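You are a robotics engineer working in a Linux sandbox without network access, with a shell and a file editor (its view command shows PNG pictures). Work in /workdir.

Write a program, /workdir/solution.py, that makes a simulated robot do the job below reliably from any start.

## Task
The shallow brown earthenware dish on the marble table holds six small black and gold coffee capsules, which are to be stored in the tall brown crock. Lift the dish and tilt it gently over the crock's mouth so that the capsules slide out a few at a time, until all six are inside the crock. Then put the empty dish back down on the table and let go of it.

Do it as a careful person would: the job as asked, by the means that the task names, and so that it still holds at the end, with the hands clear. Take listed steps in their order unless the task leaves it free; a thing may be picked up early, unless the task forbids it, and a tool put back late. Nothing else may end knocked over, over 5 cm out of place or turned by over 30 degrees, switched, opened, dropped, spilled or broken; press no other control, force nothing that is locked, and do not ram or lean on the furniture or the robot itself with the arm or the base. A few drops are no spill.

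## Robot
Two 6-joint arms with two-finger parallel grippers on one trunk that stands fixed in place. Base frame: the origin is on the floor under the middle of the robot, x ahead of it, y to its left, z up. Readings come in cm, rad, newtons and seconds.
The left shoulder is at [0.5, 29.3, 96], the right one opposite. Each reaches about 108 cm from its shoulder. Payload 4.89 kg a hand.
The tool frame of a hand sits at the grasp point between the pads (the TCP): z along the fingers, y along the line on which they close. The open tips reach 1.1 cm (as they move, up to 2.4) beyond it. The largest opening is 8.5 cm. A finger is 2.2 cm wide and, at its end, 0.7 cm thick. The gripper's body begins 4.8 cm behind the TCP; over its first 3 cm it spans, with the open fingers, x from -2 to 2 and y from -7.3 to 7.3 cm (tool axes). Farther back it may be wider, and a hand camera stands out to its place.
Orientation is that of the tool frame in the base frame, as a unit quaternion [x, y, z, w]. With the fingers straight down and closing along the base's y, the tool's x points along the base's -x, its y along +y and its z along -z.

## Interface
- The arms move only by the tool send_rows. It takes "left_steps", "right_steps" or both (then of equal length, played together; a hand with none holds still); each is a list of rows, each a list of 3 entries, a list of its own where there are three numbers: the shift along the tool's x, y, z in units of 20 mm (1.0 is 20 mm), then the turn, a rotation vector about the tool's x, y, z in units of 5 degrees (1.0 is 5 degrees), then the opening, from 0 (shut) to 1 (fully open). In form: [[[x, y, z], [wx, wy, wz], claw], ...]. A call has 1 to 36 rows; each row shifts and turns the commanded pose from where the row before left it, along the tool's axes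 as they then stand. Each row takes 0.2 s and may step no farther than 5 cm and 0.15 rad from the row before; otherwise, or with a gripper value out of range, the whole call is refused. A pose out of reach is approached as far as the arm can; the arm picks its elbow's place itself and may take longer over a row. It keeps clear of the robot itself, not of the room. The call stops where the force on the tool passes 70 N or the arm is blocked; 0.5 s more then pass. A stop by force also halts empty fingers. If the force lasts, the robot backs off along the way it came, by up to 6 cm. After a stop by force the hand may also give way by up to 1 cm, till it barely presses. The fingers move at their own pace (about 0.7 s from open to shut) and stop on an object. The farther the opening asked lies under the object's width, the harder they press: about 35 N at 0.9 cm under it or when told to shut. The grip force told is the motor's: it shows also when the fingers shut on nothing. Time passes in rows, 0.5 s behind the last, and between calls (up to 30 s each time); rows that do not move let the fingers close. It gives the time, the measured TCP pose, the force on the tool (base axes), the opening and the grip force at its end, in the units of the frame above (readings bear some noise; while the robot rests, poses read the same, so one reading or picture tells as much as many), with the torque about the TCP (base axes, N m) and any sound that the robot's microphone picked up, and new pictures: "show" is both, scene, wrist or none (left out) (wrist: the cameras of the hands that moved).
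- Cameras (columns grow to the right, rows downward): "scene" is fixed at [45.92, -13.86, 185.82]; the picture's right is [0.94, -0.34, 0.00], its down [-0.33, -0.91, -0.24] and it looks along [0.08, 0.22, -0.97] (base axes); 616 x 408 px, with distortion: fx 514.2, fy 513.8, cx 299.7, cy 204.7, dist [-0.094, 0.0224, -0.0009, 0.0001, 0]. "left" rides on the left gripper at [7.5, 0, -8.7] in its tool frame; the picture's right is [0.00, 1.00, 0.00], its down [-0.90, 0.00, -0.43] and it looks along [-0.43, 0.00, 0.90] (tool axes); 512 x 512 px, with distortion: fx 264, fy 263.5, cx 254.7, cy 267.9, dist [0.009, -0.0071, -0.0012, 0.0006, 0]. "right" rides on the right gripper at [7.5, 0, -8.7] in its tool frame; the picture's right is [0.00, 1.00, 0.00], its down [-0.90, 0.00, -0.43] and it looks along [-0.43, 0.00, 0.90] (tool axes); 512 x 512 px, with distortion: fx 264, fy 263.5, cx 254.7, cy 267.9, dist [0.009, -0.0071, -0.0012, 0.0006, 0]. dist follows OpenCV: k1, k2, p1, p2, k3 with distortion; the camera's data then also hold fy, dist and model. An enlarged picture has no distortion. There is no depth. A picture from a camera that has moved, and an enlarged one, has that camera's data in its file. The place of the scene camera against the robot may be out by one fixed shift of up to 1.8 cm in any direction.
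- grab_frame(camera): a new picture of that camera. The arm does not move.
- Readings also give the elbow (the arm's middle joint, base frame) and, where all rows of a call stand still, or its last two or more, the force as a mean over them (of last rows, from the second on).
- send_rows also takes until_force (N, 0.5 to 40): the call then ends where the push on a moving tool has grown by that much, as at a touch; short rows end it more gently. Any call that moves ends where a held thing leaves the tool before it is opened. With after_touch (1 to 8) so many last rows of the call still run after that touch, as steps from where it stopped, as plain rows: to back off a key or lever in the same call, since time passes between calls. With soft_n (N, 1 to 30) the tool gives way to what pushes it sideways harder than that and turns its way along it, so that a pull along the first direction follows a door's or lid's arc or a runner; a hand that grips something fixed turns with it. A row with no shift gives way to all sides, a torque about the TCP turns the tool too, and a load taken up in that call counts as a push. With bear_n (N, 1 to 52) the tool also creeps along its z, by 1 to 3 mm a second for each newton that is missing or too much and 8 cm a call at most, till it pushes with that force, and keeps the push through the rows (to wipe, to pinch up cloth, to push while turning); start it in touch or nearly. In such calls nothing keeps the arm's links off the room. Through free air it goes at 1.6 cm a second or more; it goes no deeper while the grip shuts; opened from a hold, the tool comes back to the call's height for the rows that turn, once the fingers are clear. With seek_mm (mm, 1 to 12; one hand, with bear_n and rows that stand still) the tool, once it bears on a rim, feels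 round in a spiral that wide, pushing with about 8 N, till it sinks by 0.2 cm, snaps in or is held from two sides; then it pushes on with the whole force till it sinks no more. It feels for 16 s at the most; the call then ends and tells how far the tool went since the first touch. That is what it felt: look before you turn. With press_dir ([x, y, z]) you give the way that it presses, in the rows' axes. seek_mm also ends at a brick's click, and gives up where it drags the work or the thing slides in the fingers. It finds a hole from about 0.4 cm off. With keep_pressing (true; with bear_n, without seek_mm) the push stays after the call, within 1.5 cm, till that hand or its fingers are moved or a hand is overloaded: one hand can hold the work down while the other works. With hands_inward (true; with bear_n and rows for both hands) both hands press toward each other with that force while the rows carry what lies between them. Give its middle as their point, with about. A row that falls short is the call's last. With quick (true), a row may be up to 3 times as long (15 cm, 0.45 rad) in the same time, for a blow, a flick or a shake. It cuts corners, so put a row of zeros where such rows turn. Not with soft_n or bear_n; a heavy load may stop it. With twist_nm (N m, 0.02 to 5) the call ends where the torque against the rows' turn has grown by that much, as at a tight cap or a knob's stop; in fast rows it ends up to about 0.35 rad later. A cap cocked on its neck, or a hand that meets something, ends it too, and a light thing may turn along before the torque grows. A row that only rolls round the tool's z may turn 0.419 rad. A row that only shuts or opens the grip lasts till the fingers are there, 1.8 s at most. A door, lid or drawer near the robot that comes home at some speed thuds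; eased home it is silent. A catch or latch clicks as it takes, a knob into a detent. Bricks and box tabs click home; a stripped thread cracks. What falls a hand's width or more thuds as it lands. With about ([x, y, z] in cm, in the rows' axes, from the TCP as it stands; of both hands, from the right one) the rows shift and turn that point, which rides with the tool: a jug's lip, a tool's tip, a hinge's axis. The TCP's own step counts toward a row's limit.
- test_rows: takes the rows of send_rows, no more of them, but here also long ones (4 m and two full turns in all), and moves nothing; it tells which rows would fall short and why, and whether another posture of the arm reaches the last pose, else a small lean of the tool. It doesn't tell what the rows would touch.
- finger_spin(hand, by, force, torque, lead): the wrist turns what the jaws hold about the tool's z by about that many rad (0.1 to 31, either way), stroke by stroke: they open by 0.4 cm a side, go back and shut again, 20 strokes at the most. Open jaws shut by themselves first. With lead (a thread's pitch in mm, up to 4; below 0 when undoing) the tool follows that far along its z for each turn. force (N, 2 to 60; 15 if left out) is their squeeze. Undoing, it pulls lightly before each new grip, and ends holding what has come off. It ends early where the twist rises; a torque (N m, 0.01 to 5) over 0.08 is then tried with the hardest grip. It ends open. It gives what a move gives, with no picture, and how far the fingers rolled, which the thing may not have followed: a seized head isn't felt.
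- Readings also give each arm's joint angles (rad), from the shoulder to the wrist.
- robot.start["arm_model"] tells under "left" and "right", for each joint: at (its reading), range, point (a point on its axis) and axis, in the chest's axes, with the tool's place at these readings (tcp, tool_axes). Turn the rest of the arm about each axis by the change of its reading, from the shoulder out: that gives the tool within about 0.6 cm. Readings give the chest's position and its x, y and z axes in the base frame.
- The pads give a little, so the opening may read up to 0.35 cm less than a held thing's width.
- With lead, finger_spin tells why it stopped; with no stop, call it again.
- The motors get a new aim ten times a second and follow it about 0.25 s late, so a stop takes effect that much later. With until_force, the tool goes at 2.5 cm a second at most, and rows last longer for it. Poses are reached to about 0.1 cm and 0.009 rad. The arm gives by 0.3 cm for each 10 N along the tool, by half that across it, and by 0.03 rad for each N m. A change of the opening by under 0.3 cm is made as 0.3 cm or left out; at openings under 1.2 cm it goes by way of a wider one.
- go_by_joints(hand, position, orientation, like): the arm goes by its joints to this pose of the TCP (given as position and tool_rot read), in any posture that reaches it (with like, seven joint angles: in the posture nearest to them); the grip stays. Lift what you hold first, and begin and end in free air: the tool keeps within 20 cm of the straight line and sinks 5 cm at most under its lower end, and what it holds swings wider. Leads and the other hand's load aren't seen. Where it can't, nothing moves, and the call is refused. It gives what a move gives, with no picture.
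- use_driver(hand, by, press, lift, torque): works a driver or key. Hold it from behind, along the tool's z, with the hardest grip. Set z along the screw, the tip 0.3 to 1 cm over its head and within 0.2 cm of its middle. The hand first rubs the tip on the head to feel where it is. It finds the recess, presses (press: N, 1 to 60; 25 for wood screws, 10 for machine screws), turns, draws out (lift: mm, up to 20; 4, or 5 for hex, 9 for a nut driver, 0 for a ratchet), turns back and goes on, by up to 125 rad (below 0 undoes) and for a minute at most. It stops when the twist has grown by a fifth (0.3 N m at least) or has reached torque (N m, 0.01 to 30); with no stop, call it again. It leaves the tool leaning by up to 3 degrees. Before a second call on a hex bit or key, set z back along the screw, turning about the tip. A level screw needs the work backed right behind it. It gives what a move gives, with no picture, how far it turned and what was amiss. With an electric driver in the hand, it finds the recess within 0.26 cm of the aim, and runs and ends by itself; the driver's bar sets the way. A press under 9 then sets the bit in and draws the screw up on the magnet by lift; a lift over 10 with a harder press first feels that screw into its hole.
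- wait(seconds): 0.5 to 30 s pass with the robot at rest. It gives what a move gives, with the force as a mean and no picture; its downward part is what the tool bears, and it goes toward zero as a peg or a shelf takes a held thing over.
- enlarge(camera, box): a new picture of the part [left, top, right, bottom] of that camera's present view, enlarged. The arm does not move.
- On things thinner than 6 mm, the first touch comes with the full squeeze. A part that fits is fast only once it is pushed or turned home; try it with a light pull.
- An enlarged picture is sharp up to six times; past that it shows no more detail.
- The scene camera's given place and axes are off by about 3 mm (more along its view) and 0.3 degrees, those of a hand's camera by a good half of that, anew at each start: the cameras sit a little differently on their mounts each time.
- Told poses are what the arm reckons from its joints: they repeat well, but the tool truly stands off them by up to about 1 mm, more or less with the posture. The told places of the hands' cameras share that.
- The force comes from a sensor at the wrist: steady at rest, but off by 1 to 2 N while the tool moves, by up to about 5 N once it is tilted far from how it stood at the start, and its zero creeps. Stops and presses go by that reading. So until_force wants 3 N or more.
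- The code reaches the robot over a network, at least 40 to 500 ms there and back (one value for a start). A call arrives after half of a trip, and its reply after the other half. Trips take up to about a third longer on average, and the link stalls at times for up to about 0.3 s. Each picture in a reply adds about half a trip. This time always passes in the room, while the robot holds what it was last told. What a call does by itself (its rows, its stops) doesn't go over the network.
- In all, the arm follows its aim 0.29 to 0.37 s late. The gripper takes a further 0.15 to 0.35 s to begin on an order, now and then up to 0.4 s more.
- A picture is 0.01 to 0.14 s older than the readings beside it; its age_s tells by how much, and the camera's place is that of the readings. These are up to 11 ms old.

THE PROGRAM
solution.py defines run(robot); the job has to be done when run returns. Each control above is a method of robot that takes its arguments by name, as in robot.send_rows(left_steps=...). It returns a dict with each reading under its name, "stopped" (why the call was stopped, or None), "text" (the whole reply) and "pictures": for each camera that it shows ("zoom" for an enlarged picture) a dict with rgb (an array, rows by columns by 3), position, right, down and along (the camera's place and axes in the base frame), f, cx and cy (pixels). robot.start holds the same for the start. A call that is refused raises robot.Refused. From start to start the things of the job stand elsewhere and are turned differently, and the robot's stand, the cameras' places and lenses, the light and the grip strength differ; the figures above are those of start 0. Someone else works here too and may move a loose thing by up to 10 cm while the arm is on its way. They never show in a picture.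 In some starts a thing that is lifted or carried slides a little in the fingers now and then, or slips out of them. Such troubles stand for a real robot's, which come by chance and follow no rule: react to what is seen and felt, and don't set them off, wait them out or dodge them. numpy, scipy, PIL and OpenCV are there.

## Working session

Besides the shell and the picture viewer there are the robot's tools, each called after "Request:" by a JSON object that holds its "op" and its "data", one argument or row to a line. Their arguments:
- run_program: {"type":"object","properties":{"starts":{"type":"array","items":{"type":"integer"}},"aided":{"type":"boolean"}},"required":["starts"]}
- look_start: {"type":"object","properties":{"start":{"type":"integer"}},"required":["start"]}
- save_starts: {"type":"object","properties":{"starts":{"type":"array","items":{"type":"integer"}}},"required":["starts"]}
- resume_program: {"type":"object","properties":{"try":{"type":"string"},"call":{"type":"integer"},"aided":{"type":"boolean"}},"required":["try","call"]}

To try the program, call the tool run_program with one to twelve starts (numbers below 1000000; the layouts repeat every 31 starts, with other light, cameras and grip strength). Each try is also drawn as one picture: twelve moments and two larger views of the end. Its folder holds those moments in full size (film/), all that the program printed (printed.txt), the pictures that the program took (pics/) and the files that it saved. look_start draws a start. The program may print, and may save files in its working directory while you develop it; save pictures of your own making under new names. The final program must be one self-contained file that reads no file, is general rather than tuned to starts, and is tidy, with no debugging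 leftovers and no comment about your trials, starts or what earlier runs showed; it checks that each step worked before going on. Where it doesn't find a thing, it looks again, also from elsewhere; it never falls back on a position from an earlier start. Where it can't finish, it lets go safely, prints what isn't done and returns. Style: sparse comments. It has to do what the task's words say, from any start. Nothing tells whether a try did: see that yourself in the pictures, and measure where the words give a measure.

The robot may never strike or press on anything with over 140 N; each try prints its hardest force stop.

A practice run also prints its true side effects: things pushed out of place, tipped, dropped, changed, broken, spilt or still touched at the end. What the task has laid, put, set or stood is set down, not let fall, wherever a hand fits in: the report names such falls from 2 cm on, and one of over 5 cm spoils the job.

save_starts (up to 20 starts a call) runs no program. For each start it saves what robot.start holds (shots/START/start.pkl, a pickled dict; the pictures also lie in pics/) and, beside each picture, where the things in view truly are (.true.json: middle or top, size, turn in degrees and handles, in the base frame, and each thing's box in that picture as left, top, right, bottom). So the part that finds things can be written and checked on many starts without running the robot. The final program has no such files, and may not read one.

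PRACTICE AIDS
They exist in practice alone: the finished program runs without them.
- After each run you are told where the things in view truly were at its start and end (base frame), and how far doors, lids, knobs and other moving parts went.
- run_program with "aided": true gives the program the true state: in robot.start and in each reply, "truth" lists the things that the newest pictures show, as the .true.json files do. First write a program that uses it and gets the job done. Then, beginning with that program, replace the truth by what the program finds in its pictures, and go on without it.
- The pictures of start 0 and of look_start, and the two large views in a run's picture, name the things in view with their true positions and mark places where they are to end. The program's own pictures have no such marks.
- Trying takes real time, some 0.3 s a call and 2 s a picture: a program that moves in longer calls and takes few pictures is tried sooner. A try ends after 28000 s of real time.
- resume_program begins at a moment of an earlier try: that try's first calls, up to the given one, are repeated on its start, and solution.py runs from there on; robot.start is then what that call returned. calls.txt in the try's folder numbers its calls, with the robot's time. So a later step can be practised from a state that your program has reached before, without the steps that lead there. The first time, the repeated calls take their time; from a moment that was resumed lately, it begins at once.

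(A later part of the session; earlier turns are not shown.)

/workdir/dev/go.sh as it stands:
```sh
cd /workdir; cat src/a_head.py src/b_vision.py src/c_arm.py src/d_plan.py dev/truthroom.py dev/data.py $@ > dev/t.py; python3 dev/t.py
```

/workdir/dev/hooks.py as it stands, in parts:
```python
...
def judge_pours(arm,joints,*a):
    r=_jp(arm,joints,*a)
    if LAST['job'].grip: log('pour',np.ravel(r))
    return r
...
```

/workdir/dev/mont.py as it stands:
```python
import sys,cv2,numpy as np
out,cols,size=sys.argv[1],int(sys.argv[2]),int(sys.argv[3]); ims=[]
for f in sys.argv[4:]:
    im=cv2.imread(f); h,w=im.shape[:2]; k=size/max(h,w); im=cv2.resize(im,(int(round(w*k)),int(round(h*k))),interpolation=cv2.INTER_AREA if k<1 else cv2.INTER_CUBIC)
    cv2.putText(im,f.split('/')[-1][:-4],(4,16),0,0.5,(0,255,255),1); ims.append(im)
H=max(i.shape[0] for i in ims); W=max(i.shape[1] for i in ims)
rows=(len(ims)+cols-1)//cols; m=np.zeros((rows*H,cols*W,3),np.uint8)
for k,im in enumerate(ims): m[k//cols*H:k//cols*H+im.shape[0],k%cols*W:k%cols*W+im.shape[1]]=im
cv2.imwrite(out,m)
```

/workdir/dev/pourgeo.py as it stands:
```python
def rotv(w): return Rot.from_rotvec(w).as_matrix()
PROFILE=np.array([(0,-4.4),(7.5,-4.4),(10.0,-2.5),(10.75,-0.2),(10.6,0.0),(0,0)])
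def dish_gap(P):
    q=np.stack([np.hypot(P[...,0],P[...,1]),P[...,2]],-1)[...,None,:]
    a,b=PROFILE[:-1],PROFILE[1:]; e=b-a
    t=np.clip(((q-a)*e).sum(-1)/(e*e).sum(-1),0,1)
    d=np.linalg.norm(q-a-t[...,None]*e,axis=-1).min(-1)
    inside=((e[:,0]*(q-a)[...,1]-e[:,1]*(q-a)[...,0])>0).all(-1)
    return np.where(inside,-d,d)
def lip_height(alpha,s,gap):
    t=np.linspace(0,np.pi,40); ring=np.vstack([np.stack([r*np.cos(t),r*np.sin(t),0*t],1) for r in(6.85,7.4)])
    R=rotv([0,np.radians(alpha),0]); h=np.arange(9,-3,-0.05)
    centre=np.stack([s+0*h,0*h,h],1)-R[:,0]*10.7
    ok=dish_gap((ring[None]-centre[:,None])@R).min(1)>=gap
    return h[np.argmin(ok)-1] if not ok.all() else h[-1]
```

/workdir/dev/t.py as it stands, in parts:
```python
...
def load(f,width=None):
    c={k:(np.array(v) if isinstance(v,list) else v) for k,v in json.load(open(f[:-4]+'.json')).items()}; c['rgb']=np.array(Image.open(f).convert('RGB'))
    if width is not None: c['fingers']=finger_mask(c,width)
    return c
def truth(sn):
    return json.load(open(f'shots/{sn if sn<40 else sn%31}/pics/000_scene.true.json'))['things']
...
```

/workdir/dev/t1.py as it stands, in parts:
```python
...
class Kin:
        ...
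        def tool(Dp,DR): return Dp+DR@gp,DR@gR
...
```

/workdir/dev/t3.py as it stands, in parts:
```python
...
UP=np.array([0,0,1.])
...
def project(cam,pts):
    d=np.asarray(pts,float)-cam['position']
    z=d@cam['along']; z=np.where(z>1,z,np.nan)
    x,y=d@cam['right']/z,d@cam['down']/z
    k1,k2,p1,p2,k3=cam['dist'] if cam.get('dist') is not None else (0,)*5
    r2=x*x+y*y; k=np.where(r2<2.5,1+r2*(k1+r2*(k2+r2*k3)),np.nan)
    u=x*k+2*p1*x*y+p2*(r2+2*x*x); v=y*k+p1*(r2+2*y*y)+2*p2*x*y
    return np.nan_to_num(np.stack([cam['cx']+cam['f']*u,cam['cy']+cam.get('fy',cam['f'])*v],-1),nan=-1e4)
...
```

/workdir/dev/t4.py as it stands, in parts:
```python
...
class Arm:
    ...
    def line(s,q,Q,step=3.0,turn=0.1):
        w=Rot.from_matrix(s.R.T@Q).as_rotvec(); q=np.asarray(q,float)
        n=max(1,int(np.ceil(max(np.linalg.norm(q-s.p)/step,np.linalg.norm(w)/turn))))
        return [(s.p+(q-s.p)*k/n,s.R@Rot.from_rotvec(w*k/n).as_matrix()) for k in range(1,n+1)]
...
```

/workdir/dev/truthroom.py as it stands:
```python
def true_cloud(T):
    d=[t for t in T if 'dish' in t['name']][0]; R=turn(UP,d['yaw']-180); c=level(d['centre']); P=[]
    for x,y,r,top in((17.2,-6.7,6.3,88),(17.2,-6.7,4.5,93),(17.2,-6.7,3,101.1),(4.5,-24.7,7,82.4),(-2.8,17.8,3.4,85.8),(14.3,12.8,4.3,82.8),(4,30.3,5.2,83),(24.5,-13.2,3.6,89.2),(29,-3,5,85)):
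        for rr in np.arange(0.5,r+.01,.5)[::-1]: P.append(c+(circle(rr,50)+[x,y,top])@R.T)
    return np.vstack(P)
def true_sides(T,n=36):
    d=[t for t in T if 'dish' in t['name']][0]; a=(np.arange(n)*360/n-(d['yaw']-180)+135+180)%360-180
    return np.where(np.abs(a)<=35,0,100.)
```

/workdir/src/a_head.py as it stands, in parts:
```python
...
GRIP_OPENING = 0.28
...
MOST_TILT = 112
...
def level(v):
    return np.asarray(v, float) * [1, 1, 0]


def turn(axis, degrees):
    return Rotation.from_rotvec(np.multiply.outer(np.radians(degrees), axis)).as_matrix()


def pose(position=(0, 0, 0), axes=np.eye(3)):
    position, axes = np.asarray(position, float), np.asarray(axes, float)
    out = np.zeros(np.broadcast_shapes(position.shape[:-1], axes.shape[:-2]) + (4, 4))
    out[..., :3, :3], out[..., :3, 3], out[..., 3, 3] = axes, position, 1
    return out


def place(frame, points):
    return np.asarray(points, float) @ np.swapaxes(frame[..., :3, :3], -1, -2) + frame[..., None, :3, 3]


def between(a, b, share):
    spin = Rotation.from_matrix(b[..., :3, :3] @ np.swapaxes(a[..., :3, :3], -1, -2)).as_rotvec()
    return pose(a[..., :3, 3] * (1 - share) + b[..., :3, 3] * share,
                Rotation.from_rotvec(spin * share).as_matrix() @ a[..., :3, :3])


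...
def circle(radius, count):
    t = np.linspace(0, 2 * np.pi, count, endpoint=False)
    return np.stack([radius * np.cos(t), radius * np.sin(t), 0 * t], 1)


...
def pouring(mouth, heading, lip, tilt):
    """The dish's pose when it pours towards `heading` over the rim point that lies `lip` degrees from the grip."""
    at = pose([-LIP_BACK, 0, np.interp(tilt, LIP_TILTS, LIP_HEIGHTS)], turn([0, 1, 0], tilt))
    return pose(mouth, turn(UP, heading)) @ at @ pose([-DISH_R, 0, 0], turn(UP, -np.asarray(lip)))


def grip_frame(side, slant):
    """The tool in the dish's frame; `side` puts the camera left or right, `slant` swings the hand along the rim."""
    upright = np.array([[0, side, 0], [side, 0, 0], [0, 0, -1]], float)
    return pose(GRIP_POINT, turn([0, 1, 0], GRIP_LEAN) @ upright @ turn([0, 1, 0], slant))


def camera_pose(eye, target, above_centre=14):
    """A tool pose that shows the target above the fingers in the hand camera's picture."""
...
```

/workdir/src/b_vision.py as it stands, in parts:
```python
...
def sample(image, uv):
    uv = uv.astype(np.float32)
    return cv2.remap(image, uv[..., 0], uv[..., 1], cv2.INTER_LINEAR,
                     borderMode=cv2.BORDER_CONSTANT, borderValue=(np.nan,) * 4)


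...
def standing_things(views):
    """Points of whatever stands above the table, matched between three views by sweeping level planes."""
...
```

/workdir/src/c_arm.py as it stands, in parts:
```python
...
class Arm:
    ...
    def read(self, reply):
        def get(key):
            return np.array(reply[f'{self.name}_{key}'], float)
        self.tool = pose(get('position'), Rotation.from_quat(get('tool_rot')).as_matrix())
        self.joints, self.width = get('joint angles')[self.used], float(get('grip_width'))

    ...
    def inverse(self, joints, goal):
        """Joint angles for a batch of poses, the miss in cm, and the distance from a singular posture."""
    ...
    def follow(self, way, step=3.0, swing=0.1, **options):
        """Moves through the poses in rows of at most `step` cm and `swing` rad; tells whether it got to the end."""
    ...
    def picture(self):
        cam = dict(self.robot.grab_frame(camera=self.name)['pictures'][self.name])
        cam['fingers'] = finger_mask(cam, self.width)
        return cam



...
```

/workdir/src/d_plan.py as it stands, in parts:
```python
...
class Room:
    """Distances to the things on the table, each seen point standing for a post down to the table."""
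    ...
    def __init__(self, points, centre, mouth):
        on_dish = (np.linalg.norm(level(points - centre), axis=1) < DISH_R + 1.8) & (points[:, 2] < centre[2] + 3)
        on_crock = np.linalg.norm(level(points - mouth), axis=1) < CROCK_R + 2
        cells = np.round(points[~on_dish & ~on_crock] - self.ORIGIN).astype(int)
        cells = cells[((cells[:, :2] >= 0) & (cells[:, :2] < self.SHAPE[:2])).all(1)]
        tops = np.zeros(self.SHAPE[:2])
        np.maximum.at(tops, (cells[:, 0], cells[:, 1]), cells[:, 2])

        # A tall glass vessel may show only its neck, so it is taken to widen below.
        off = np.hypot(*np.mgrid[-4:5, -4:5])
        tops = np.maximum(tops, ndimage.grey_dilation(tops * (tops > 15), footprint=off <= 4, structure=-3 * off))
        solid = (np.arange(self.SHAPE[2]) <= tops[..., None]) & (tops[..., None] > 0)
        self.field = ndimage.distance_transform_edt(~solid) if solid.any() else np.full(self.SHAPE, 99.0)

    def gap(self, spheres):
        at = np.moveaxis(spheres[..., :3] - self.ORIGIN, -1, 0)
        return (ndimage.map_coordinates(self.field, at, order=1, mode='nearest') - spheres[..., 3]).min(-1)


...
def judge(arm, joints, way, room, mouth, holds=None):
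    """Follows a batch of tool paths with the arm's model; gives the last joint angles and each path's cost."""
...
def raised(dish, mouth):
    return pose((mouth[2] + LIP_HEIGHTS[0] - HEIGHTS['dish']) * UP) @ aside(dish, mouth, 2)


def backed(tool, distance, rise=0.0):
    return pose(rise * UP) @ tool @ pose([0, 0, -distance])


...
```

View /workdir/runs/015_start13/film.png

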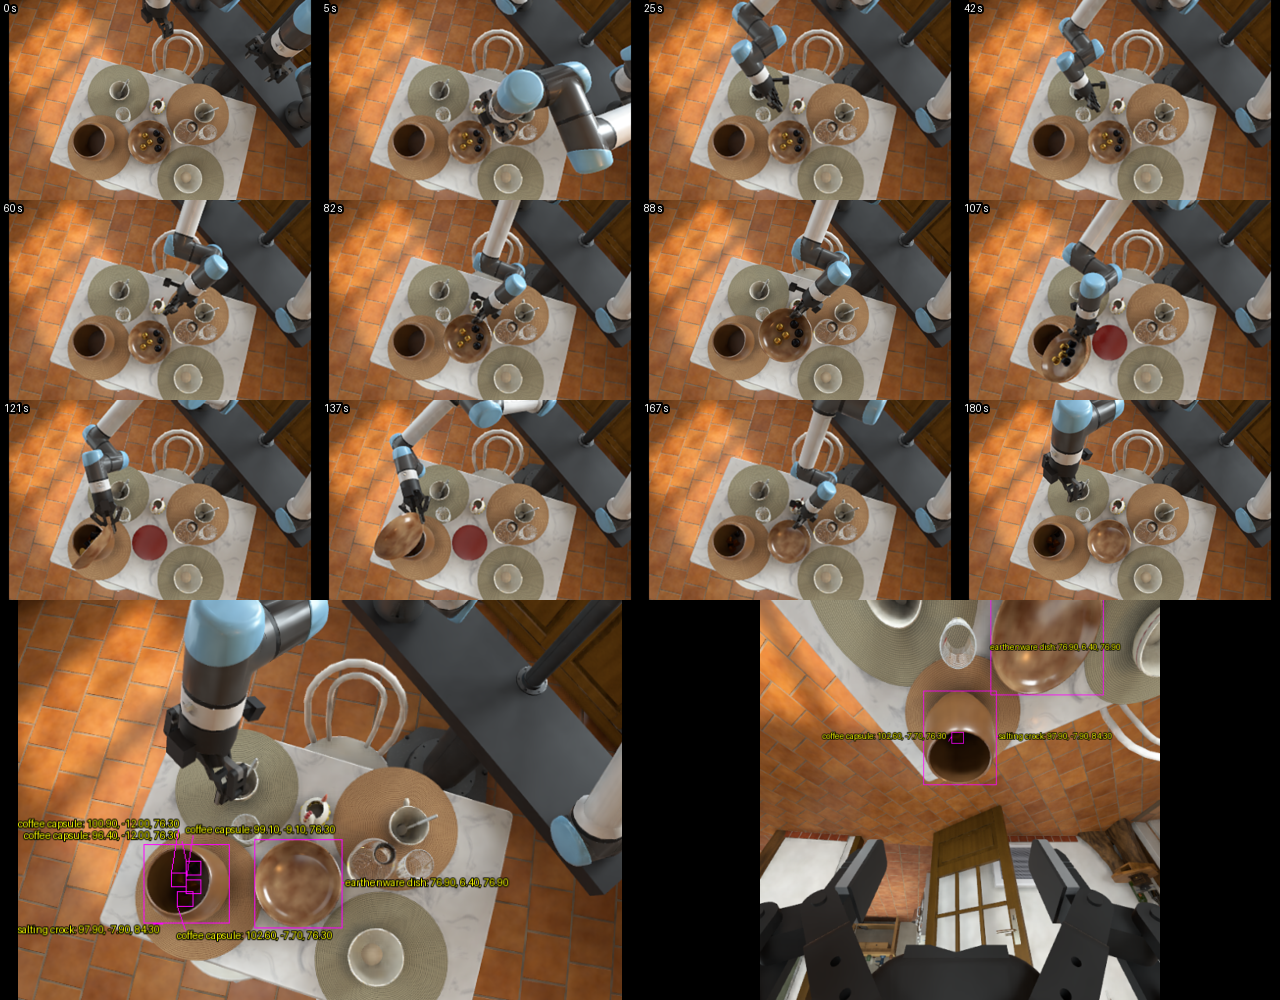

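View /workdir/runs/015_start29/film.png

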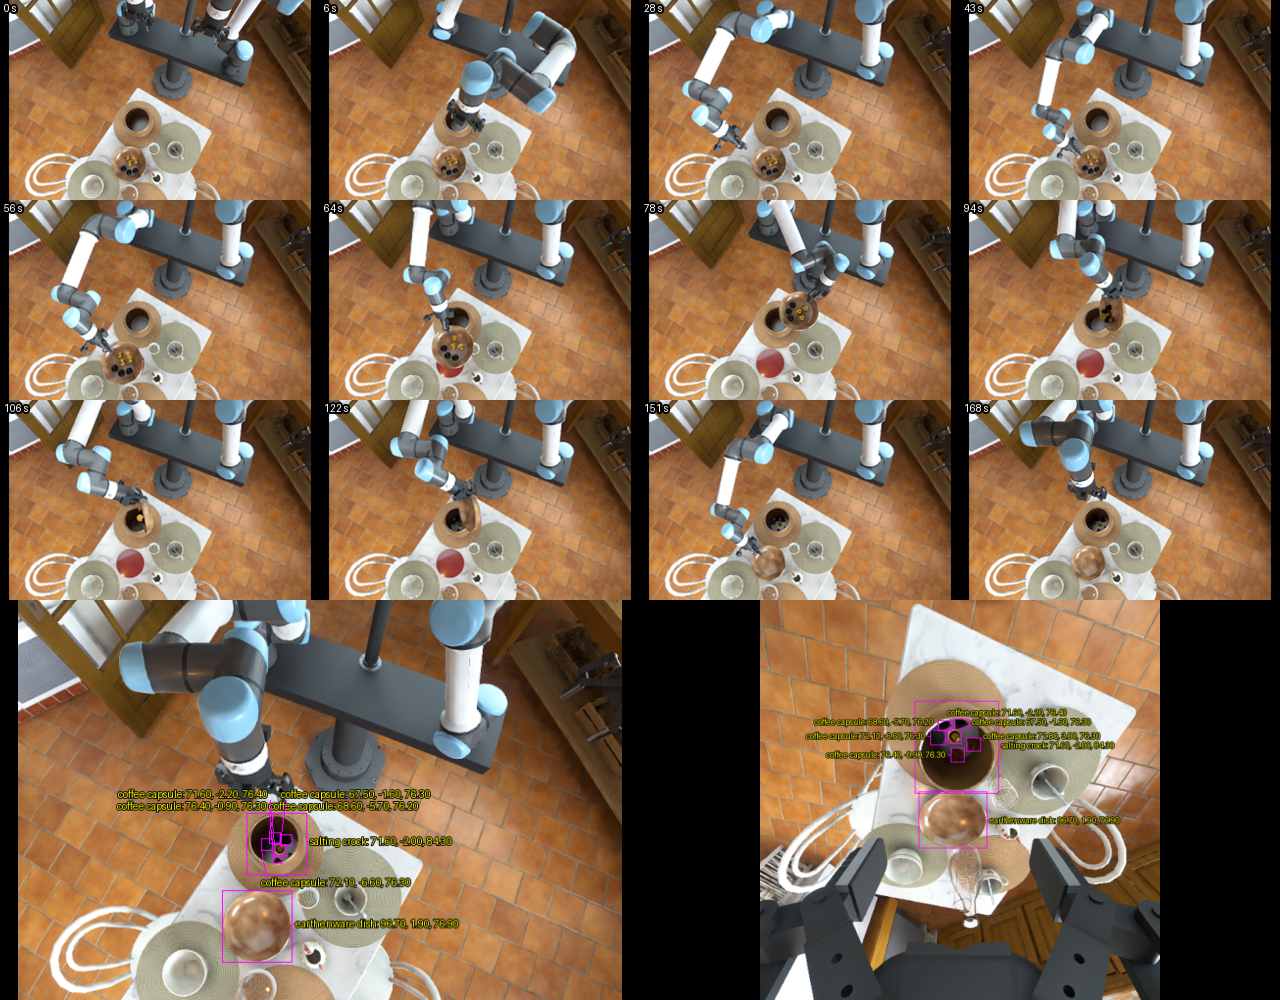

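```bash
cd /workdir && cut -c1-150 runs/015_start29/calls.txt | sed -n 14,40p; ls runs/015_start29/pics | tr '\n' ' '
```

```text
14 35.5 s send_rows
15 35.7 s grab_frame
16 40.3 s send_rows
17 42.6 s send_rows
18 44.6 s send_rows
19 44.8 s grab_frame
20 50.4 s send_rows
21 50.5 s grab_frame
22 55.7 s send_rows
23 55.9 s grab_frame
24 56.3 s grab_frame
25 57.0 s grab_frame
26 64.1 s send_rows
27 70.9 s send_rows
28 77.4 s send_rows
29 77.6 s grab_frame
30 78.0 s grab_frame
31 78.4 s grab_frame
32 83.1 s send_rows
33 83.3 s grab_frame
34 87.3 s send_rows
35 87.4 s grab_frame
36 90.8 s send_rows
37 91.0 s grab_frame
38 94.0 s send_rows
39 94.2 s grab_frame
40 97.7 s send_rows
000_left.json 000_left.png 000_right.json 000_right.png 000_scene.json 000_scene.png 001_scene.json 001_scene.png 005_left.json 005_left.png 007_left.json 007_left.png 009_left.json 009_left.png 010_scene.json 010_scene.png 012_left.json 012_left.png 019_right.json 019_right.png 024_right.json 024_right.png 027_right.json 027_right.png 030_right.json 030_right.png 031_left.json 031_left.png 032_scene.json 032_scene.png 039_right.json 039_right.png 040_left.json 040_left.png 041_scene.json 041_scene.png 043_right.json 043_right.png 046_right.json 046_right.png 048_right.json 048_right.png 051_right.json 051_right.png 053_right.json 053_right.png 056_right.json 056_right.png 058_right.json 058_right.png 061_right.json 061_right.png 063_right.json 063_right.png 065_right.json 065_right.png 068_right.json 068_right.png 070_right.json 070_right.png 072_right.json 072_right.png 075_right.json 075_right.png 077_right.json 077_right.png 081_right.json 081_right.png 084_right.json 084_right.png 086_right.json 086_right.png 094_right.json 094_right.png 096_right.json 096_right.png 
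```

```bash
cd /workdir && cat > dev/t18.py <<'EOF'
ims=[]
for sn in(10,13,29):
    P=sorted(glob.glob(f'runs/015_start{sn}/pics/*.png')); m=level(truth(sn)[1]['centre'])+94.3*UP
    for f in(P[8],P[-1]):
        c=load(f); u=project(c,[m])[0].astype(int); im=c['rgb'][max(0,u[1]-80):u[1]+80,u[0]-80:u[0]+80]
        im=cv2.resize(im,(400,400),interpolation=cv2.INTER_CUBIC); ims.append(((im/255.)**.55*255).astype(np.uint8))
Image.fromarray(np.vstack([np.hstack(ims[0::2]),np.hstack(ims[1::2])])).save('dev/a.png')
EOF
bash dev/go.sh dev/t18.py; cat dev/t3b.py; grep -n "prof\|PROF" dev/t3.py dev/t2.py dev/pourgeo.py | head
```

```text
import json,time
out=[]
for sn in range(40):
    st=pickle.load(open(f'shots/{sn}/start.pkl','rb')); T=json.load(open(f'shots/{sn}/pics/000_scene.true.json'))['things']
    D=np.array([t for t in T if 'dish' in t['name']][0]['centre']); C=np.array([t for t in T if 'crock' in t['name']][0]['centre'])
    cam=st['pictures']['scene']
    d=find_round(cam,'dish',(70,0),60,TABLE_Z+DISH_H); c=find_round(cam,'crock',(70,0),60,TABLE_Z+CROCK_H)
    out.append([np.linalg.norm((d[0]-D)[:2]),d[1],d[2],d[1]-d[2],np.linalg.norm((c[0]-C)[:2]),c[1],c[2],c[1]-c[2]])
out=np.array(out); np.set_printoptions(precision=2,suppress=True); print(out.min(0),out.mean(0),out.max(0),out.argmin(0),sep='\n')
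dev/t2.py:51:PROFILE=np.array([(0,-4.4),(7.5,-4.4),(10.0,-2.5),(10.75,-0.2),(10.6,0.0),(0,0)])
dev/t2.py:54:    a,b=PROFILE[:-1],PROFILE[1:]; e=b-a
dev/pourgeo.py:2:PROFILE=np.array([(0,-4.4),(7.5,-4.4),(10.0,-2.5),(10.75,-0.2),(10.6,0.0),(0,0)])
dev/pourgeo.py:5:    a,b=PROFILE[:-1],PROFILE[1:]; e=b-a
```

View /workdir/dev/a.png

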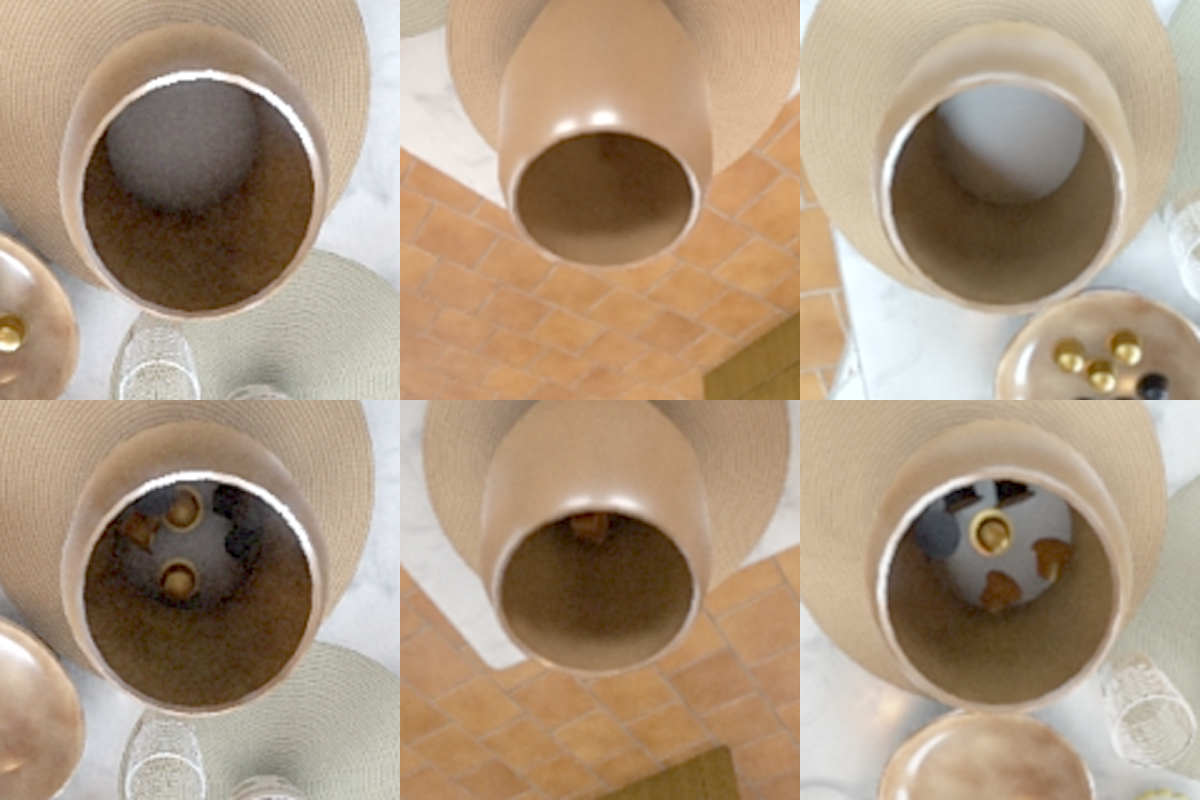

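```bash
cd /workdir && cat > dev/t19.py <<'EOF'
class R: pass
def setup(sn,run):
    r=R(); r.start=pickle.load(open(f'shots/{sn if sn<40 else sn%31}/start.pkl','rb')); arms=[Arm(r,'left'),Arm(r,'right')]
    T=truth(sn); centre=level(T[0]['centre'])+79*UP; mouth=level(T[1]['centre'])+94.3*UP
    P=[f for f in sorted(glob.glob(f'runs/{run}_start{sn}/pics/*.png')) if '/000_' not in f and 'scene' not in f]
    return arms,centre,mouth,[load(f,8.5) for f in P[:3]],T
arms,centre,mouth,views,T=setup(13,'015')
pts=standing_things(views); room=Room(pts,centre,mouth)
options = np.array(list(itertools.product(range(0, 360, 10), (-1, 1), (-30,-20,0,20,30))))
dishes = pose(centre, turn(UP, options[:, 0])); holds = np.array([grip_frame(side, slant) for _, side, slant in options]); grips=dishes@holds
for arm in arms:
    joints, hover = np.tile(arm.joints, (len(options), 1)), backed(grips, 8, 18)
    joints, cost = judge(arm, joints, [between(arm.tool, hover, s) for s in (0.2, 0.4, 0.6, 0.8)], room, mouth)
    way = [hover, backed(grips, 8), grips, pose(10 * UP) @ grips, raised(dishes, mouth) @ holds]
    joints, more = judge(arm, joints, way, room, mouth); cost=100*(cost>=100)+more
    few=[i for i in range(len(cost)) if cost[i]<100]
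    c,h,l=judge_pours(arm, joints[few], raised(dishes[few], mouth), holds[few], room, mouth)
    for k,i in enumerate(few):
        hs=np.hstack([place(grips[i],Arm.HAND[:,:3]),Arm.HAND[:,3:]])
        print(arm.name,options[i],'grip %.1f gap %.1f pour %.1f'%(cost[i],room.gap(hs),c[k]),h[k].round(),l[k])
EOF
bash dev/go.sh dev/t19.py
```

```text
left [60 -1 20] grip 7.0 gap 1.3 pour 100.8 270.0 210
left [60 -1 30] grip 9.9 gap 0.6 pour 101.0 255.0 210
left [70 -1  0] grip 7.8 gap 2.3 pour 100.6 280.0 210
left [70 -1 20] grip 8.4 gap 0.7 pour 100.5 265.0 210
left [70  1  0] grip 10.8 gap 0.9 pour 100.6 280.0 210
left [80 -1  0] grip 6.6 gap 1.3 pour 100.7 260.0 210
left [80  1  0] grip 5.6 gap 1.3 pour 100.7 290.0 180
left [ 90  -1 -20] grip 11.6 gap 1.0 pour 102.1 315.0 240
left [90  1 20] grip 10.8 gap 1.0 pour 100.6 315.0 210
left [120  -1   0] grip 9.9 gap 0.9 pour 101.0 405.0 210
right [200   1   0] grip 7.3 gap 0.6 pour 100.7 50.0 180
right [230  -1  30] grip 7.5 gap 0.6 pour 2.7 125.0 270
right [240  -1  20] grip 5.4 gap 1.2 pour 4.1 105.0 240
right [250  -1   0] grip 6.2 gap 0.9 pour 7.3 115.0 240
```

```bash
cd /workdir && cat > dev/t20.py <<'EOF'
def views_of(d):
    P=[f for f in sorted(glob.glob(f'{d}/pics/*.png')) if '/000_' not in f and 'scene' not in f]
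    return [load(f,8.5) for f in P[:3]]
def show(sn,pts):
    T=truth(sn); d=T[0]; R=turn(UP,d['yaw']-180); c=level(d['centre']); q=(pts-c)@R; k=4.; im=np.full((400,400,3),30,np.uint8)
    uv=lambda p:(int(200-p[1]*k),int(200-p[0]*k))
    q=q[np.argsort(q[:,2])]; q=q[(np.abs(q[:,:2])<49).all(1)]; lut=cv2.applyColorMap(np.arange(256,dtype=np.uint8)[None],cv2.COLORMAP_JET)[0]
    im[(200-q[:,0]*k).astype(int),(200-q[:,1]*k).astype(int)]=lut[np.clip((q[:,2]-74)/31*255,0,255).astype(int)]
    for x,y,r in((0,0,10.7),(-21.1,14.7,9),(17.2,-6.7,6.3),(4.5,-24.7,7),(-2.8,17.8,3.4),(14.3,12.8,4.3),(4,30.3,5.2),(24.5,-13.2,3.6),(29,-3,5)): cv2.circle(im,uv((x,y)),int(r*k),(160,160,160),1)
    cv2.putText(im,str(sn),(4,16),0,.5,(255,255,255)); return im
if 'NOSHOW' not in globals():
  top=[];bot=[]
  for sn in(10,13,29):
    v=views_of(f'runs/015_start{sn}'); top.append(show(sn,standing_things(v))); bot.append(cv2.resize(v[0]['rgb'][...,::-1],(400,400),interpolation=cv2.INTER_AREA))
  cv2.imwrite('dev/a.png',np.vstack([np.hstack(top),np.hstack(bot)]))
EOF
bash dev/go.sh dev/t20.py
```

```text
(no output)
```

View /workdir/dev/a.png

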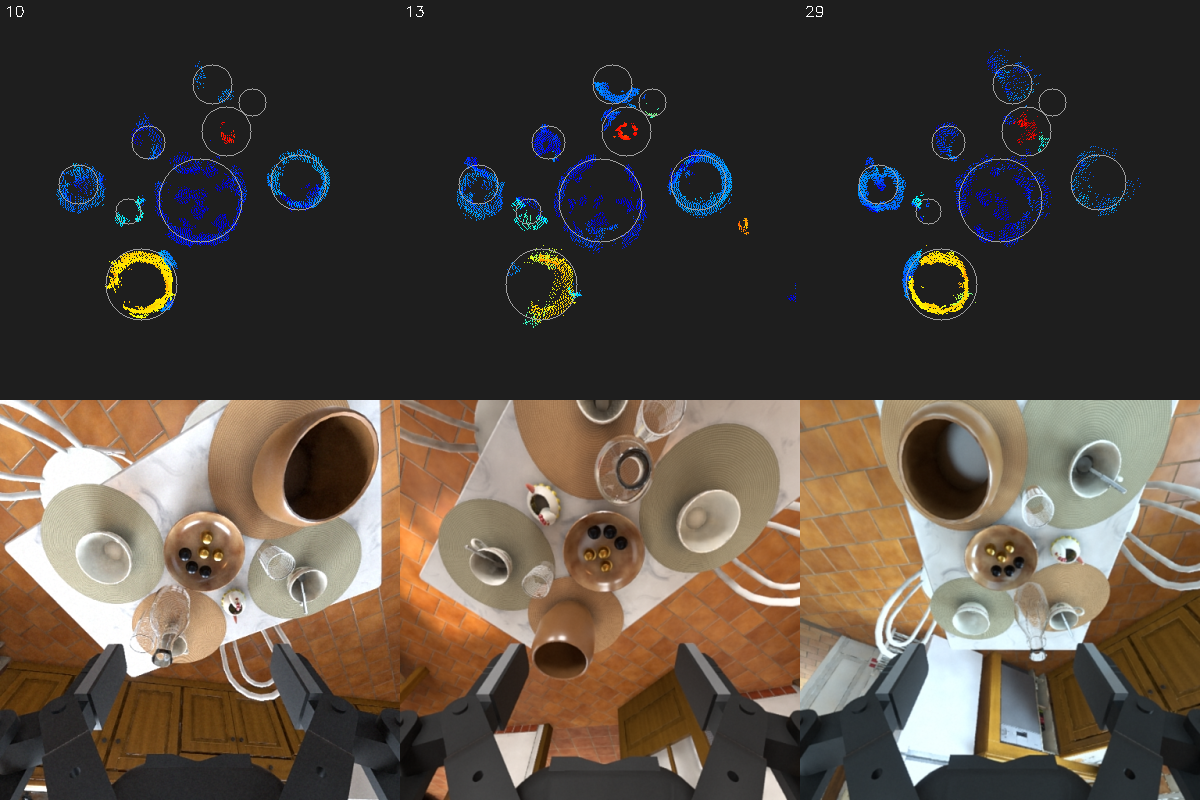

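```bash
cd /workdir && sed -i 's/DISH_R + 1.8) \&/DISH_R + 3) \&/; s/< CROCK_R + 2$/< CROCK_R + 3/' src/d_plan.py && sed -n '/^class R/,/^    return arms/p' dev/t19.py > dev/t19a.py && cat > dev/t21.py <<'EOF'
arms,centre,mouth,views,T=setup(13,'015')
pts=standing_things(views); room=Room(pts,centre,mouth); arm=arms[0]
for g,side in((60,-1),(70,-1),(70,1),(80,1)):
    dish=pose(centre,turn(UP,g))[None]; hold=grip_frame(side,0)[None]; grips=dish@hold; hover=backed(grips,8,18)
    joints,c=judge(arm,arm.joints[None],[between(arm.tool, hover, s) for s in (0.2, 0.4, 0.6, 0.8)]+[hover, backed(grips, 8), grips, pose(10 * UP) @ grips, raised(dish, mouth) @ hold],room,mouth)
    start=raised(dish,mouth); print(g,side,c,joints)
    res=[]
    for lip in range(60,301,30):
        for sw in range(0,181,15):
            h=np.array([g+sw+lip]); l=np.array([lip]); q=joints.copy(); E=[]
            way = [between(start, pouring(mouth, h, l, 0), s) for s in (0.25, 0.5, 0.75)]+[pouring(mouth, h, l, tilt) for tilt in np.linspace(0, MOST_TILT, 7)]
            for w in way:
                q,miss,ease=arm.inverse(q,w@hold); E.append((miss[0],ease[0]))
            E=np.array(E); res.append((E[:,0].max(),lip,sw,E[:,0].argmax(),E[:,1].min(),judge(arm,joints,[w@hold for w in way],room,mouth,hold)[1][0]))
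    for r in sorted(res)[:4]: print('   ',np.round(r,2))
EOF
bash dev/go.sh dev/t19a.py dev/t21.py; bash dev/go.sh dev/t19.py
```

```text
60 -1 [614.15] [[0.01 1.08 0.89 1.63 1.03 2.53]]
    [  0.    90.    75.     0.     0.18 210.1 ]
    [  0.4  270.   105.     9.     0.02 204.87]
    [  3.05 270.   120.     3.     0.02 206.96]
    [  3.15 270.    75.     8.     0.02 215.43]
70 -1 [6.77] [[-0.02  0.85  0.77  1.36  0.99  2.7 ]]
    [  0.01  90.    60.     3.     0.05 202.7 ]
    [  0.01 240.   105.     9.     0.02 210.97]
    [  1.9   90.    75.     9.     0.01 204.05]
    [  2.23 270.   105.     3.     0.15 211.25]
70 1 [10.79] [[-0.02  0.85  0.77  1.36  0.99 -0.44]]
    [  0.01  90.    60.     3.     0.05 505.44]
    [  0.01 240.   105.     9.     0.02 309.65]
    [  2.14 270.   105.     3.     0.15 101.12]
    [  2.52 300.    45.     7.     0.04 405.6 ]
80 1 [5.65] [[-0.04  0.72  1.03  1.59  0.96 -0.26]]
    [  0.   270.    90.     3.     0.14 210.84]
    [  0.    90.    60.     9.     0.05 610.75]
    [  0.12 270.    60.     8.     0.03 304.49]
    [  0.19 300.    30.     7.     0.05 611.31]
left [60 -1 20] grip 6.4 gap 2.1 pour 100.8 270.0 210
left [60 -1 30] grip 9.9 gap 0.6 pour 101.0 255.0 210
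left [70 -1  0] grip 6.8 gap 3.1 pour 100.6 280.0 210
left [70 -1 20] grip 8.4 gap 0.7 pour 100.5 265.0 210
left [70  1  0] grip 10.8 gap 0.9 pour 100.6 280.0 210
left [80 -1  0] grip 6.6 gap 1.3 pour 100.7 260.0 210
left [80  1  0] grip 5.6 gap 1.3 pour 100.7 290.0 180
left [ 90  -1 -20] grip 11.6 gap 1.0 pour 102.1 315.0 240
left [90  1 20] grip 10.8 gap 1.0 pour 100.6 315.0 210
left [120  -1   0] grip 9.9 gap 0.9 pour 101.0 405.0 210
right [200   1   0] grip 7.3 gap 0.6 pour 100.7 50.0 180
right [230  -1  30] grip 7.5 gap 0.6 pour 2.7 125.0 270
right [240  -1  20] grip 5.4 gap 1.2 pour 4.1 105.0 240
right [250  -1   0] grip 6.2 gap 0.9 pour 7.3 115.0 240
```

```bash
cd /workdir && sed -n 10,22p runs/015_start13/calls.txt; cat > solution.py <<'EOF'
import numpy as np, sys
EOF
cat src/a_head.py src/b_vision.py src/c_arm.py > solution.py; cat >> solution.py <<'EOF'
def run(robot):
    s=robot.start
    print({k:s[k] for k in s if k.startswith('right_')}); print(s['text'][:600])
    sc=robot.grab_frame(camera='scene')['pictures']['scene']; u=project(sc,[s['right_position']])[0]
    robot.enlarge(camera='scene',box=[int(u[0]-70),int(u[1]-70),int(u[0]+70),int(u[1]+70)])
    robot.grab_frame(camera='right')
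    l=Arm.__new__(Arm); l.robot=robot; l.name='left'; l.claw=1.; l.used=[0,1,3,4,5,6]; l.read(s)
    l.follow([camera_pose([60,35,120],s['right_position'],14),camera_pose([75,32,104],s['right_position'],14)])
    c=l.picture(); u=project(c,[s['right_position']])[0]
    robot.enlarge(camera='left',box=[int(u[0]-70),int(u[1]-70),int(u[0]+70),int(u[1]+70)])
EOF
```

```text
10 10.9 s send_rows
11 10.9 s grab_frame
12 19.4 s send_rows
13 24.7 s send_rows
14 32.6 s send_rows
15 32.6 s grab_frame
16 35.7 s send_rows
17 37.6 s send_rows
18 41.9 s send_rows
19 43.7 s send_rows
20 46.4 s send_rows
21 46.5 s grab_frame
22 48.3 s send_rows
```

Request:
{"op": "resume_program", "data": {
  "try": "runs/015_start13",
  "call": 16,
  "aided": true
}}

```text
start 13: the program ran to its end; ended at 41 s after 6 calls; force stops 0; side effects: glass a is still touched; picture: runs/016_start13/film.png
truly, at the start (base frame, cm): earthenware dish middle [76.8, 6.8, 76.9], turned 0.0 degrees; salting crock middle [97.9, -7.9, 84.3], turned 0.0 degrees; coffee capsule middle [71.8, 9.3, 76.5], turned -79.0 degrees; coffee capsule middle [75.2, 11.8, 76.5], turned -51.0 degrees; coffee capsule middle [71.2, 5.2, 76.5], turned -3.0 degrees; coffee capsule middle [80.8, 6.8, 76.5], turned 0.0 degrees; coffee capsule middle [76.8, 2.8, 76.5], turned 0.0 degrees; coffee capsule middle [76.8, 6.8, 76.5], turned 0.0 degrees
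truly, at the end (base frame, cm): earthenware dish middle [76.8, 6.8, 76.9], turned 0.0 degrees; salting crock middle [97.9, -7.9, 84.3], turned 0.0 degrees; coffee capsule middle [71.8, 9.3, 76.5], turned -79.0 degrees; coffee capsule middle [75.2, 11.8, 76.5], turned -51.0 degrees; coffee capsule middle [71.2, 5.2, 76.5], turned -3.0 degrees; coffee capsule middle [80.8, 6.8, 76.5], turned 0.0 degrees; coffee capsule middle [76.8, 2.8, 76.5], turned 0.0 degrees; coffee capsule middle [76.8, 6.8, 76.5], turned 0.0 degrees; china hen egg cup middle [62.5, -6.0, 78.4], turned 15.0 degrees; ribbed glass middle [79.6, -11.0, 80.0], turned 0.0 degrees; red trivet middle [76.8, 6.8, 74.3], turned 0.0 degrees; marble table middle [71.6, 5.0, 37.0], turned -53.0 degrees; teaspoon middle [72.0, -23.3, 79.7], turned 10.0 degrees; breakfast cup middle [72.8, -23.5, 78.0], turned -160.0 degrees; woven place mat middle [75.3, -24.5, 74.1], turned -82.0 degrees; water carafe middle [59.6, 13.5, 87.6], turned 0.0 degrees
{'right_position': [72.23, -4.72, 81.37], 'right_tool_rot': [0.191, 0.919, 0.336, -0.078], 'right_wrist_force': [-0.9, 0.4, 2.2], 'right_torque': [-0.21, -0.11, -0.11], 'right_grip_width': 2.35, 'right_gripper_force': 0.0, 'right_joint angles': [0.122, 0.791, 0.0, 1.536, 2.41, 0.873, 0.562], 'right_elbow': [35.9, -37.6, 125.91]}
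time: 35.7
left_position: [33.7, 48.33, 138.31]
left_tool_rot: [0.356, 0.896, -0.124, 0.236]
left_wrist_force: [0.3, -0.9, -1.7]
left_torque: [0.02, -0.06, -0.03]
left_grip_width: 8.51
left_gripper_force: 0.0
left_joint angles: [-1.237, -0.407, 0.0, 1.22, 0.522, 1.112, -2.061]
left_elbow: [1.18, 25.9, 135.02]
right_position: [72.23, -4.72, 81.37]
right_tool_rot: [0.191, 0.919, 0.336, -0.078]
right_wrist_force: [-0.9, 0.4, 2.2]
right_torque: [-0.21, -0.11, -0.11]
right_grip_width: 2.35
right_gripper_force: 0.0
right_joint angles: [0.122, 0.791, 0.0, 1.536, 2.41, 0.873, 0.562]
right_elbow: [35.9
```

```bash
cd /workdir && ls runs/016_start13/pics; python3 dev/mont.py dev/a.png 3 520 $(ls runs/016_start13/pics/*.png | grep -v 000_ | tail -4 | grep -v left.png)
```

```text
023_scene.json
023_scene.png
024_zoom.json
024_zoom.png
025_right.json
025_right.png
028_left.json
028_left.png
029_zoom.json
029_zoom.png
```

View /workdir/dev/a.png

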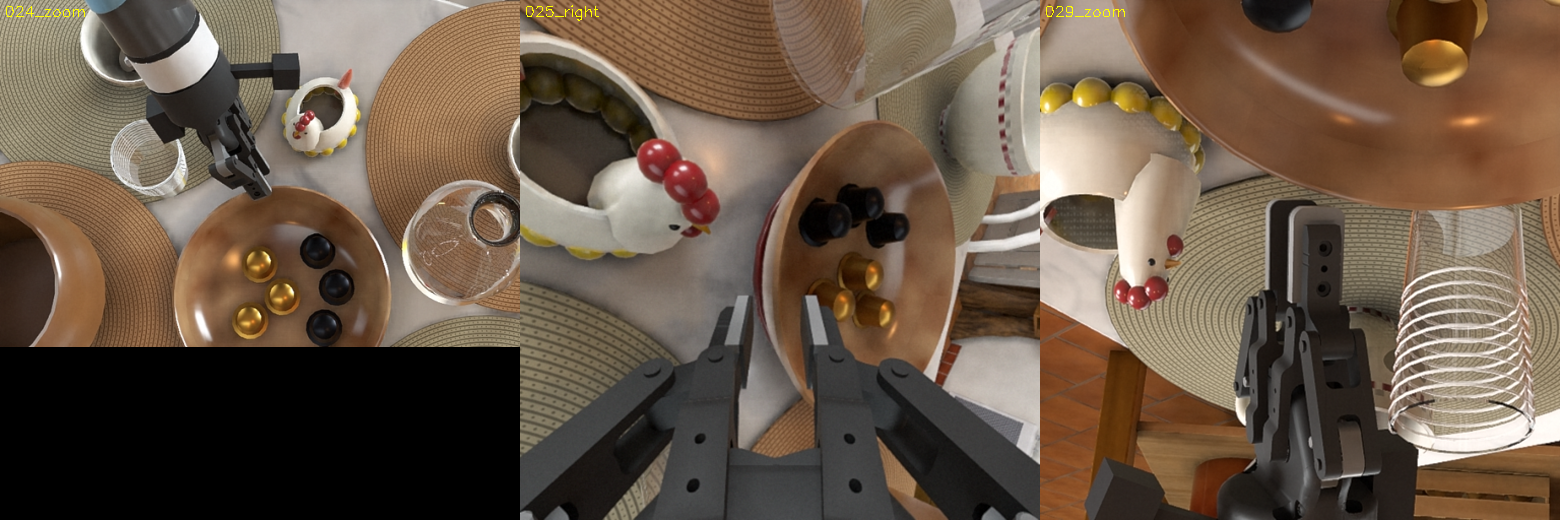

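```bash
cd /workdir && cat src/a_head.py src/b_vision.py src/c_arm.py > solution.py; cat >> solution.py <<'EOF'
import pickle
def run(robot):
    l,r=Arm(robot,'left'),Arm(robot,'right'); r.claw=GRIP_OPENING; out=[]
    for yaw in (0,90,180):
        T=pose([50,-25,112],turn(UP,yaw if yaw<180 else -90)@turn([0,1,0],180)); print(r.follow([T]))
        eye=np.array([50,25,121.]); 
        if yaw==0:
            ax=np.column_stack([[-1,0,0],[0,0,-1],[0,-1,0]]); ax=np.column_stack([np.cross([0,0,-1],[0,-1,0]),[0,0,-1],[0,-1,0]])
            A=turn([1,0,0],0)@camera_pose(eye+[0,0,12],[50,-25,120],14)
            print(l.follow([A]))
        c=l.picture(); u=project(c,[place(T,[[0,0,-9]])[0]])[0]
        z=robot.enlarge(camera='left',box=[int(u[0]-80),int(u[1]-80),int(u[0]+80),int(u[1]+80)])['pictures']['zoom']
        out.append((dict(z),r.tool.copy()))
    pickle.dump(out,open('hand.pkl','wb'))
EOF
```

```text
(no output)
```

Request:
{"op": "run_program", "data": {
  "starts": [13],
  "aided": true
}}

```text
start 13: the program crashed; ended at 2 s after 1 calls; force stops 0; side effects: none; picture: runs/017_start13/film.png
truly, at the start (base frame, cm): earthenware dish middle [76.8, 6.8, 76.9], turned 0.0 degrees; salting crock middle [97.9, -7.9, 84.3], turned 0.0 degrees; coffee capsule middle [71.8, 9.3, 76.5], turned -79.0 degrees; coffee capsule middle [75.2, 11.8, 76.5], turned -51.0 degrees; coffee capsule middle [71.2, 5.2, 76.5], turned -3.0 degrees; coffee capsule middle [80.8, 6.8, 76.5], turned 0.0 degrees; coffee capsule middle [76.8, 2.8, 76.5], turned 0.0 degrees; coffee capsule middle [76.8, 6.8, 76.5], turned 0.0 degrees
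truly, at the end (base frame, cm): earthenware dish middle [76.8, 6.8, 76.9], turned 0.0 degrees; salting crock middle [97.9, -7.9, 84.3], turned 0.0 degrees; coffee capsule middle [71.8, 9.3, 76.5], turned -79.0 degrees; coffee capsule middle [75.2, 11.8, 76.5], turned -51.0 degrees; coffee capsule middle [71.2, 5.2, 76.5], turned -3.0 degrees; coffee capsule middle [80.8, 6.8, 76.5], turned 0.0 degrees; coffee capsule middle [76.8, 2.8, 76.5], turned 0.0 degrees; coffee capsule middle [76.8, 6.8, 76.5], turned 0.0 degrees; teaspoon middle [72.0, -23.3, 80.1], turned 9.0 degrees; breakfast cup middle [72.8, -23.5, 78.0], turned -160.0 degrees; china hen egg cup middle [62.5, -6.0, 78.4], turned 15.0 degrees
True
Traceback (most recent call last):
  File "solution.py", line 479, in run
    A=turn([1,0,0],0)@camera_pose(eye+[0,0,12],[50,-25,120],14)
      ~~~~~~~~~~~~~~~^~~~~~~~~~~~~~~~~~~~~~~~~~~~~~~~~~~~~~~~~~
ValueError: matmul: Input operand 1 has a mismatch in its core dimension 0, with gufunc signature (n?,k),(k,m?)->(n?,m?) (size 4 is different from 3)
```

```bash
cd /workdir && cat src/a_head.py src/b_vision.py src/c_arm.py > solution.py; cat >> solution.py <<'EOF'
import pickle
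def run(robot):
    l,r=Arm(robot,'left'),Arm(robot,'right'); r.claw=GRIP_OPENING; out=[]
    sc=robot.start['pictures']['scene']
    for roll in (0,90,180):
        T=pose([76,-8,132],turn(UP,30)@turn([0,1,0],100)@turn(UP,roll)); print(r.follow([T]))
        u=project(sc,[place(r.tool,[[0,0,-9]])[0]])[0]
        z=robot.enlarge(camera='scene',box=[max(0,int(u[0]-130)),max(0,int(u[1]-130)),min(616,int(u[0]+130)),min(408,int(u[1]+130))])['pictures']['zoom']
        out.append((dict(z),r.tool.copy()))
    pickle.dump(out,open('hand.pkl','wb'))
EOF
python3 -c "
import json;print(json.load(open('/workdir/shots/13/pics/000_scene.json')))"
```

```text
{'position': [79.15, 13.34, 190.77], 'right': [-0.808, 0.5892, 0.0], 'down': [0.5714, 0.7836, -0.2439], 'along': [-0.1437, -0.197, -0.9698], 'f': 461.5, 'cx': 299.7, 'cy': 204.7, 'fy': 461.2, 'dist': [-0.094, 0.0224, -0.0009, 0.0001, 0], 'model': 'radial', 'age_s': 0.017}
```

Request:
{"op": "run_program", "data": {
  "starts": [13],
  "aided": true
}}

```text
start 13: the program ran to its end; ended at 12 s after 6 calls; force stops 0; side effects: none; picture: runs/018_start13/film.png
truly, at the start (base frame, cm): earthenware dish middle [76.8, 6.8, 76.9], turned 0.0 degrees; salting crock middle [97.9, -7.9, 84.3], turned 0.0 degrees; coffee capsule middle [71.8, 9.3, 76.5], turned -79.0 degrees; coffee capsule middle [75.2, 11.8, 76.5], turned -51.0 degrees; coffee capsule middle [71.2, 5.2, 76.5], turned -3.0 degrees; coffee capsule middle [80.8, 6.8, 76.5], turned 0.0 degrees; coffee capsule middle [76.8, 2.8, 76.5], turned 0.0 degrees; coffee capsule middle [76.8, 6.8, 76.5], turned 0.0 degrees
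truly, at the end (base frame, cm): earthenware dish middle [76.8, 6.8, 76.9], turned 0.0 degrees; salting crock middle [97.9, -7.9, 84.3], turned 0.0 degrees; coffee capsule middle [71.8, 9.3, 76.5], turned -79.0 degrees; coffee capsule middle [75.2, 11.8, 76.5], turned -51.0 degrees; coffee capsule middle [71.2, 5.2, 76.5], turned -3.0 degrees; coffee capsule middle [80.8, 6.8, 76.5], turned 0.0 degrees; coffee capsule middle [76.8, 2.8, 76.5], turned 0.0 degrees; coffee capsule middle [76.8, 6.8, 76.5], turned 0.0 degrees
True
True
True
```

```bash
cd /workdir && cat > dev/t22.py <<'EOF'
O=pickle.load(open('runs/018_start13/hand.pkl','rb')); ims=[]
for k,(c,T) in enumerate(O):
    c=dict(c); c['dist']=None; ax=1 if k!=1 else 0
    z=np.arange(-30,4,0.05); s=np.arange(-12,12,0.05); Z,S=np.meshgrid(z,s,indexing='ij'); P=np.zeros(Z.shape+(3,)); P[...,2]=Z; P[...,ax]=S
    im=np.nan_to_num(sample(c['rgb'].astype(np.float32),project(c,P@T[:3,:3].T+T[:3,3]))); im=((im/255)**.55*255).astype(np.uint8)
    for v in range(-30,4,5): cv2.line(im,(0,(v+30)*20),(480,(v+30)*20),(255,255,0),1); cv2.putText(im,str(v),(2,(v+30)*20+14),0,.5,(255,255,0))
    for v in range(-10,11,5): cv2.line(im,((v+12)*20,0),((v+12)*20,680),(255,255,0),1); cv2.putText(im,str(v),((v+12)*20+2,670),0,.5,(255,255,0))
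    for h in Arm.HAND: cv2.circle(im,(int((h[ax]+12)*20),int((h[2]+30)*20)),int(h[3]*20),(255,0,0),1)
    ims.append(im); print(place(np.linalg.inv(T),[c['position']]))
Image.fromarray(np.hstack(ims)).save('dev/a.png')
EOF
bash dev/go.sh dev/t22.py
```

```text
[[-60.3   16.76   2.65]]
[[17.19 60.13  3.46]]
[[ 60.39 -16.16   2.39]]
```

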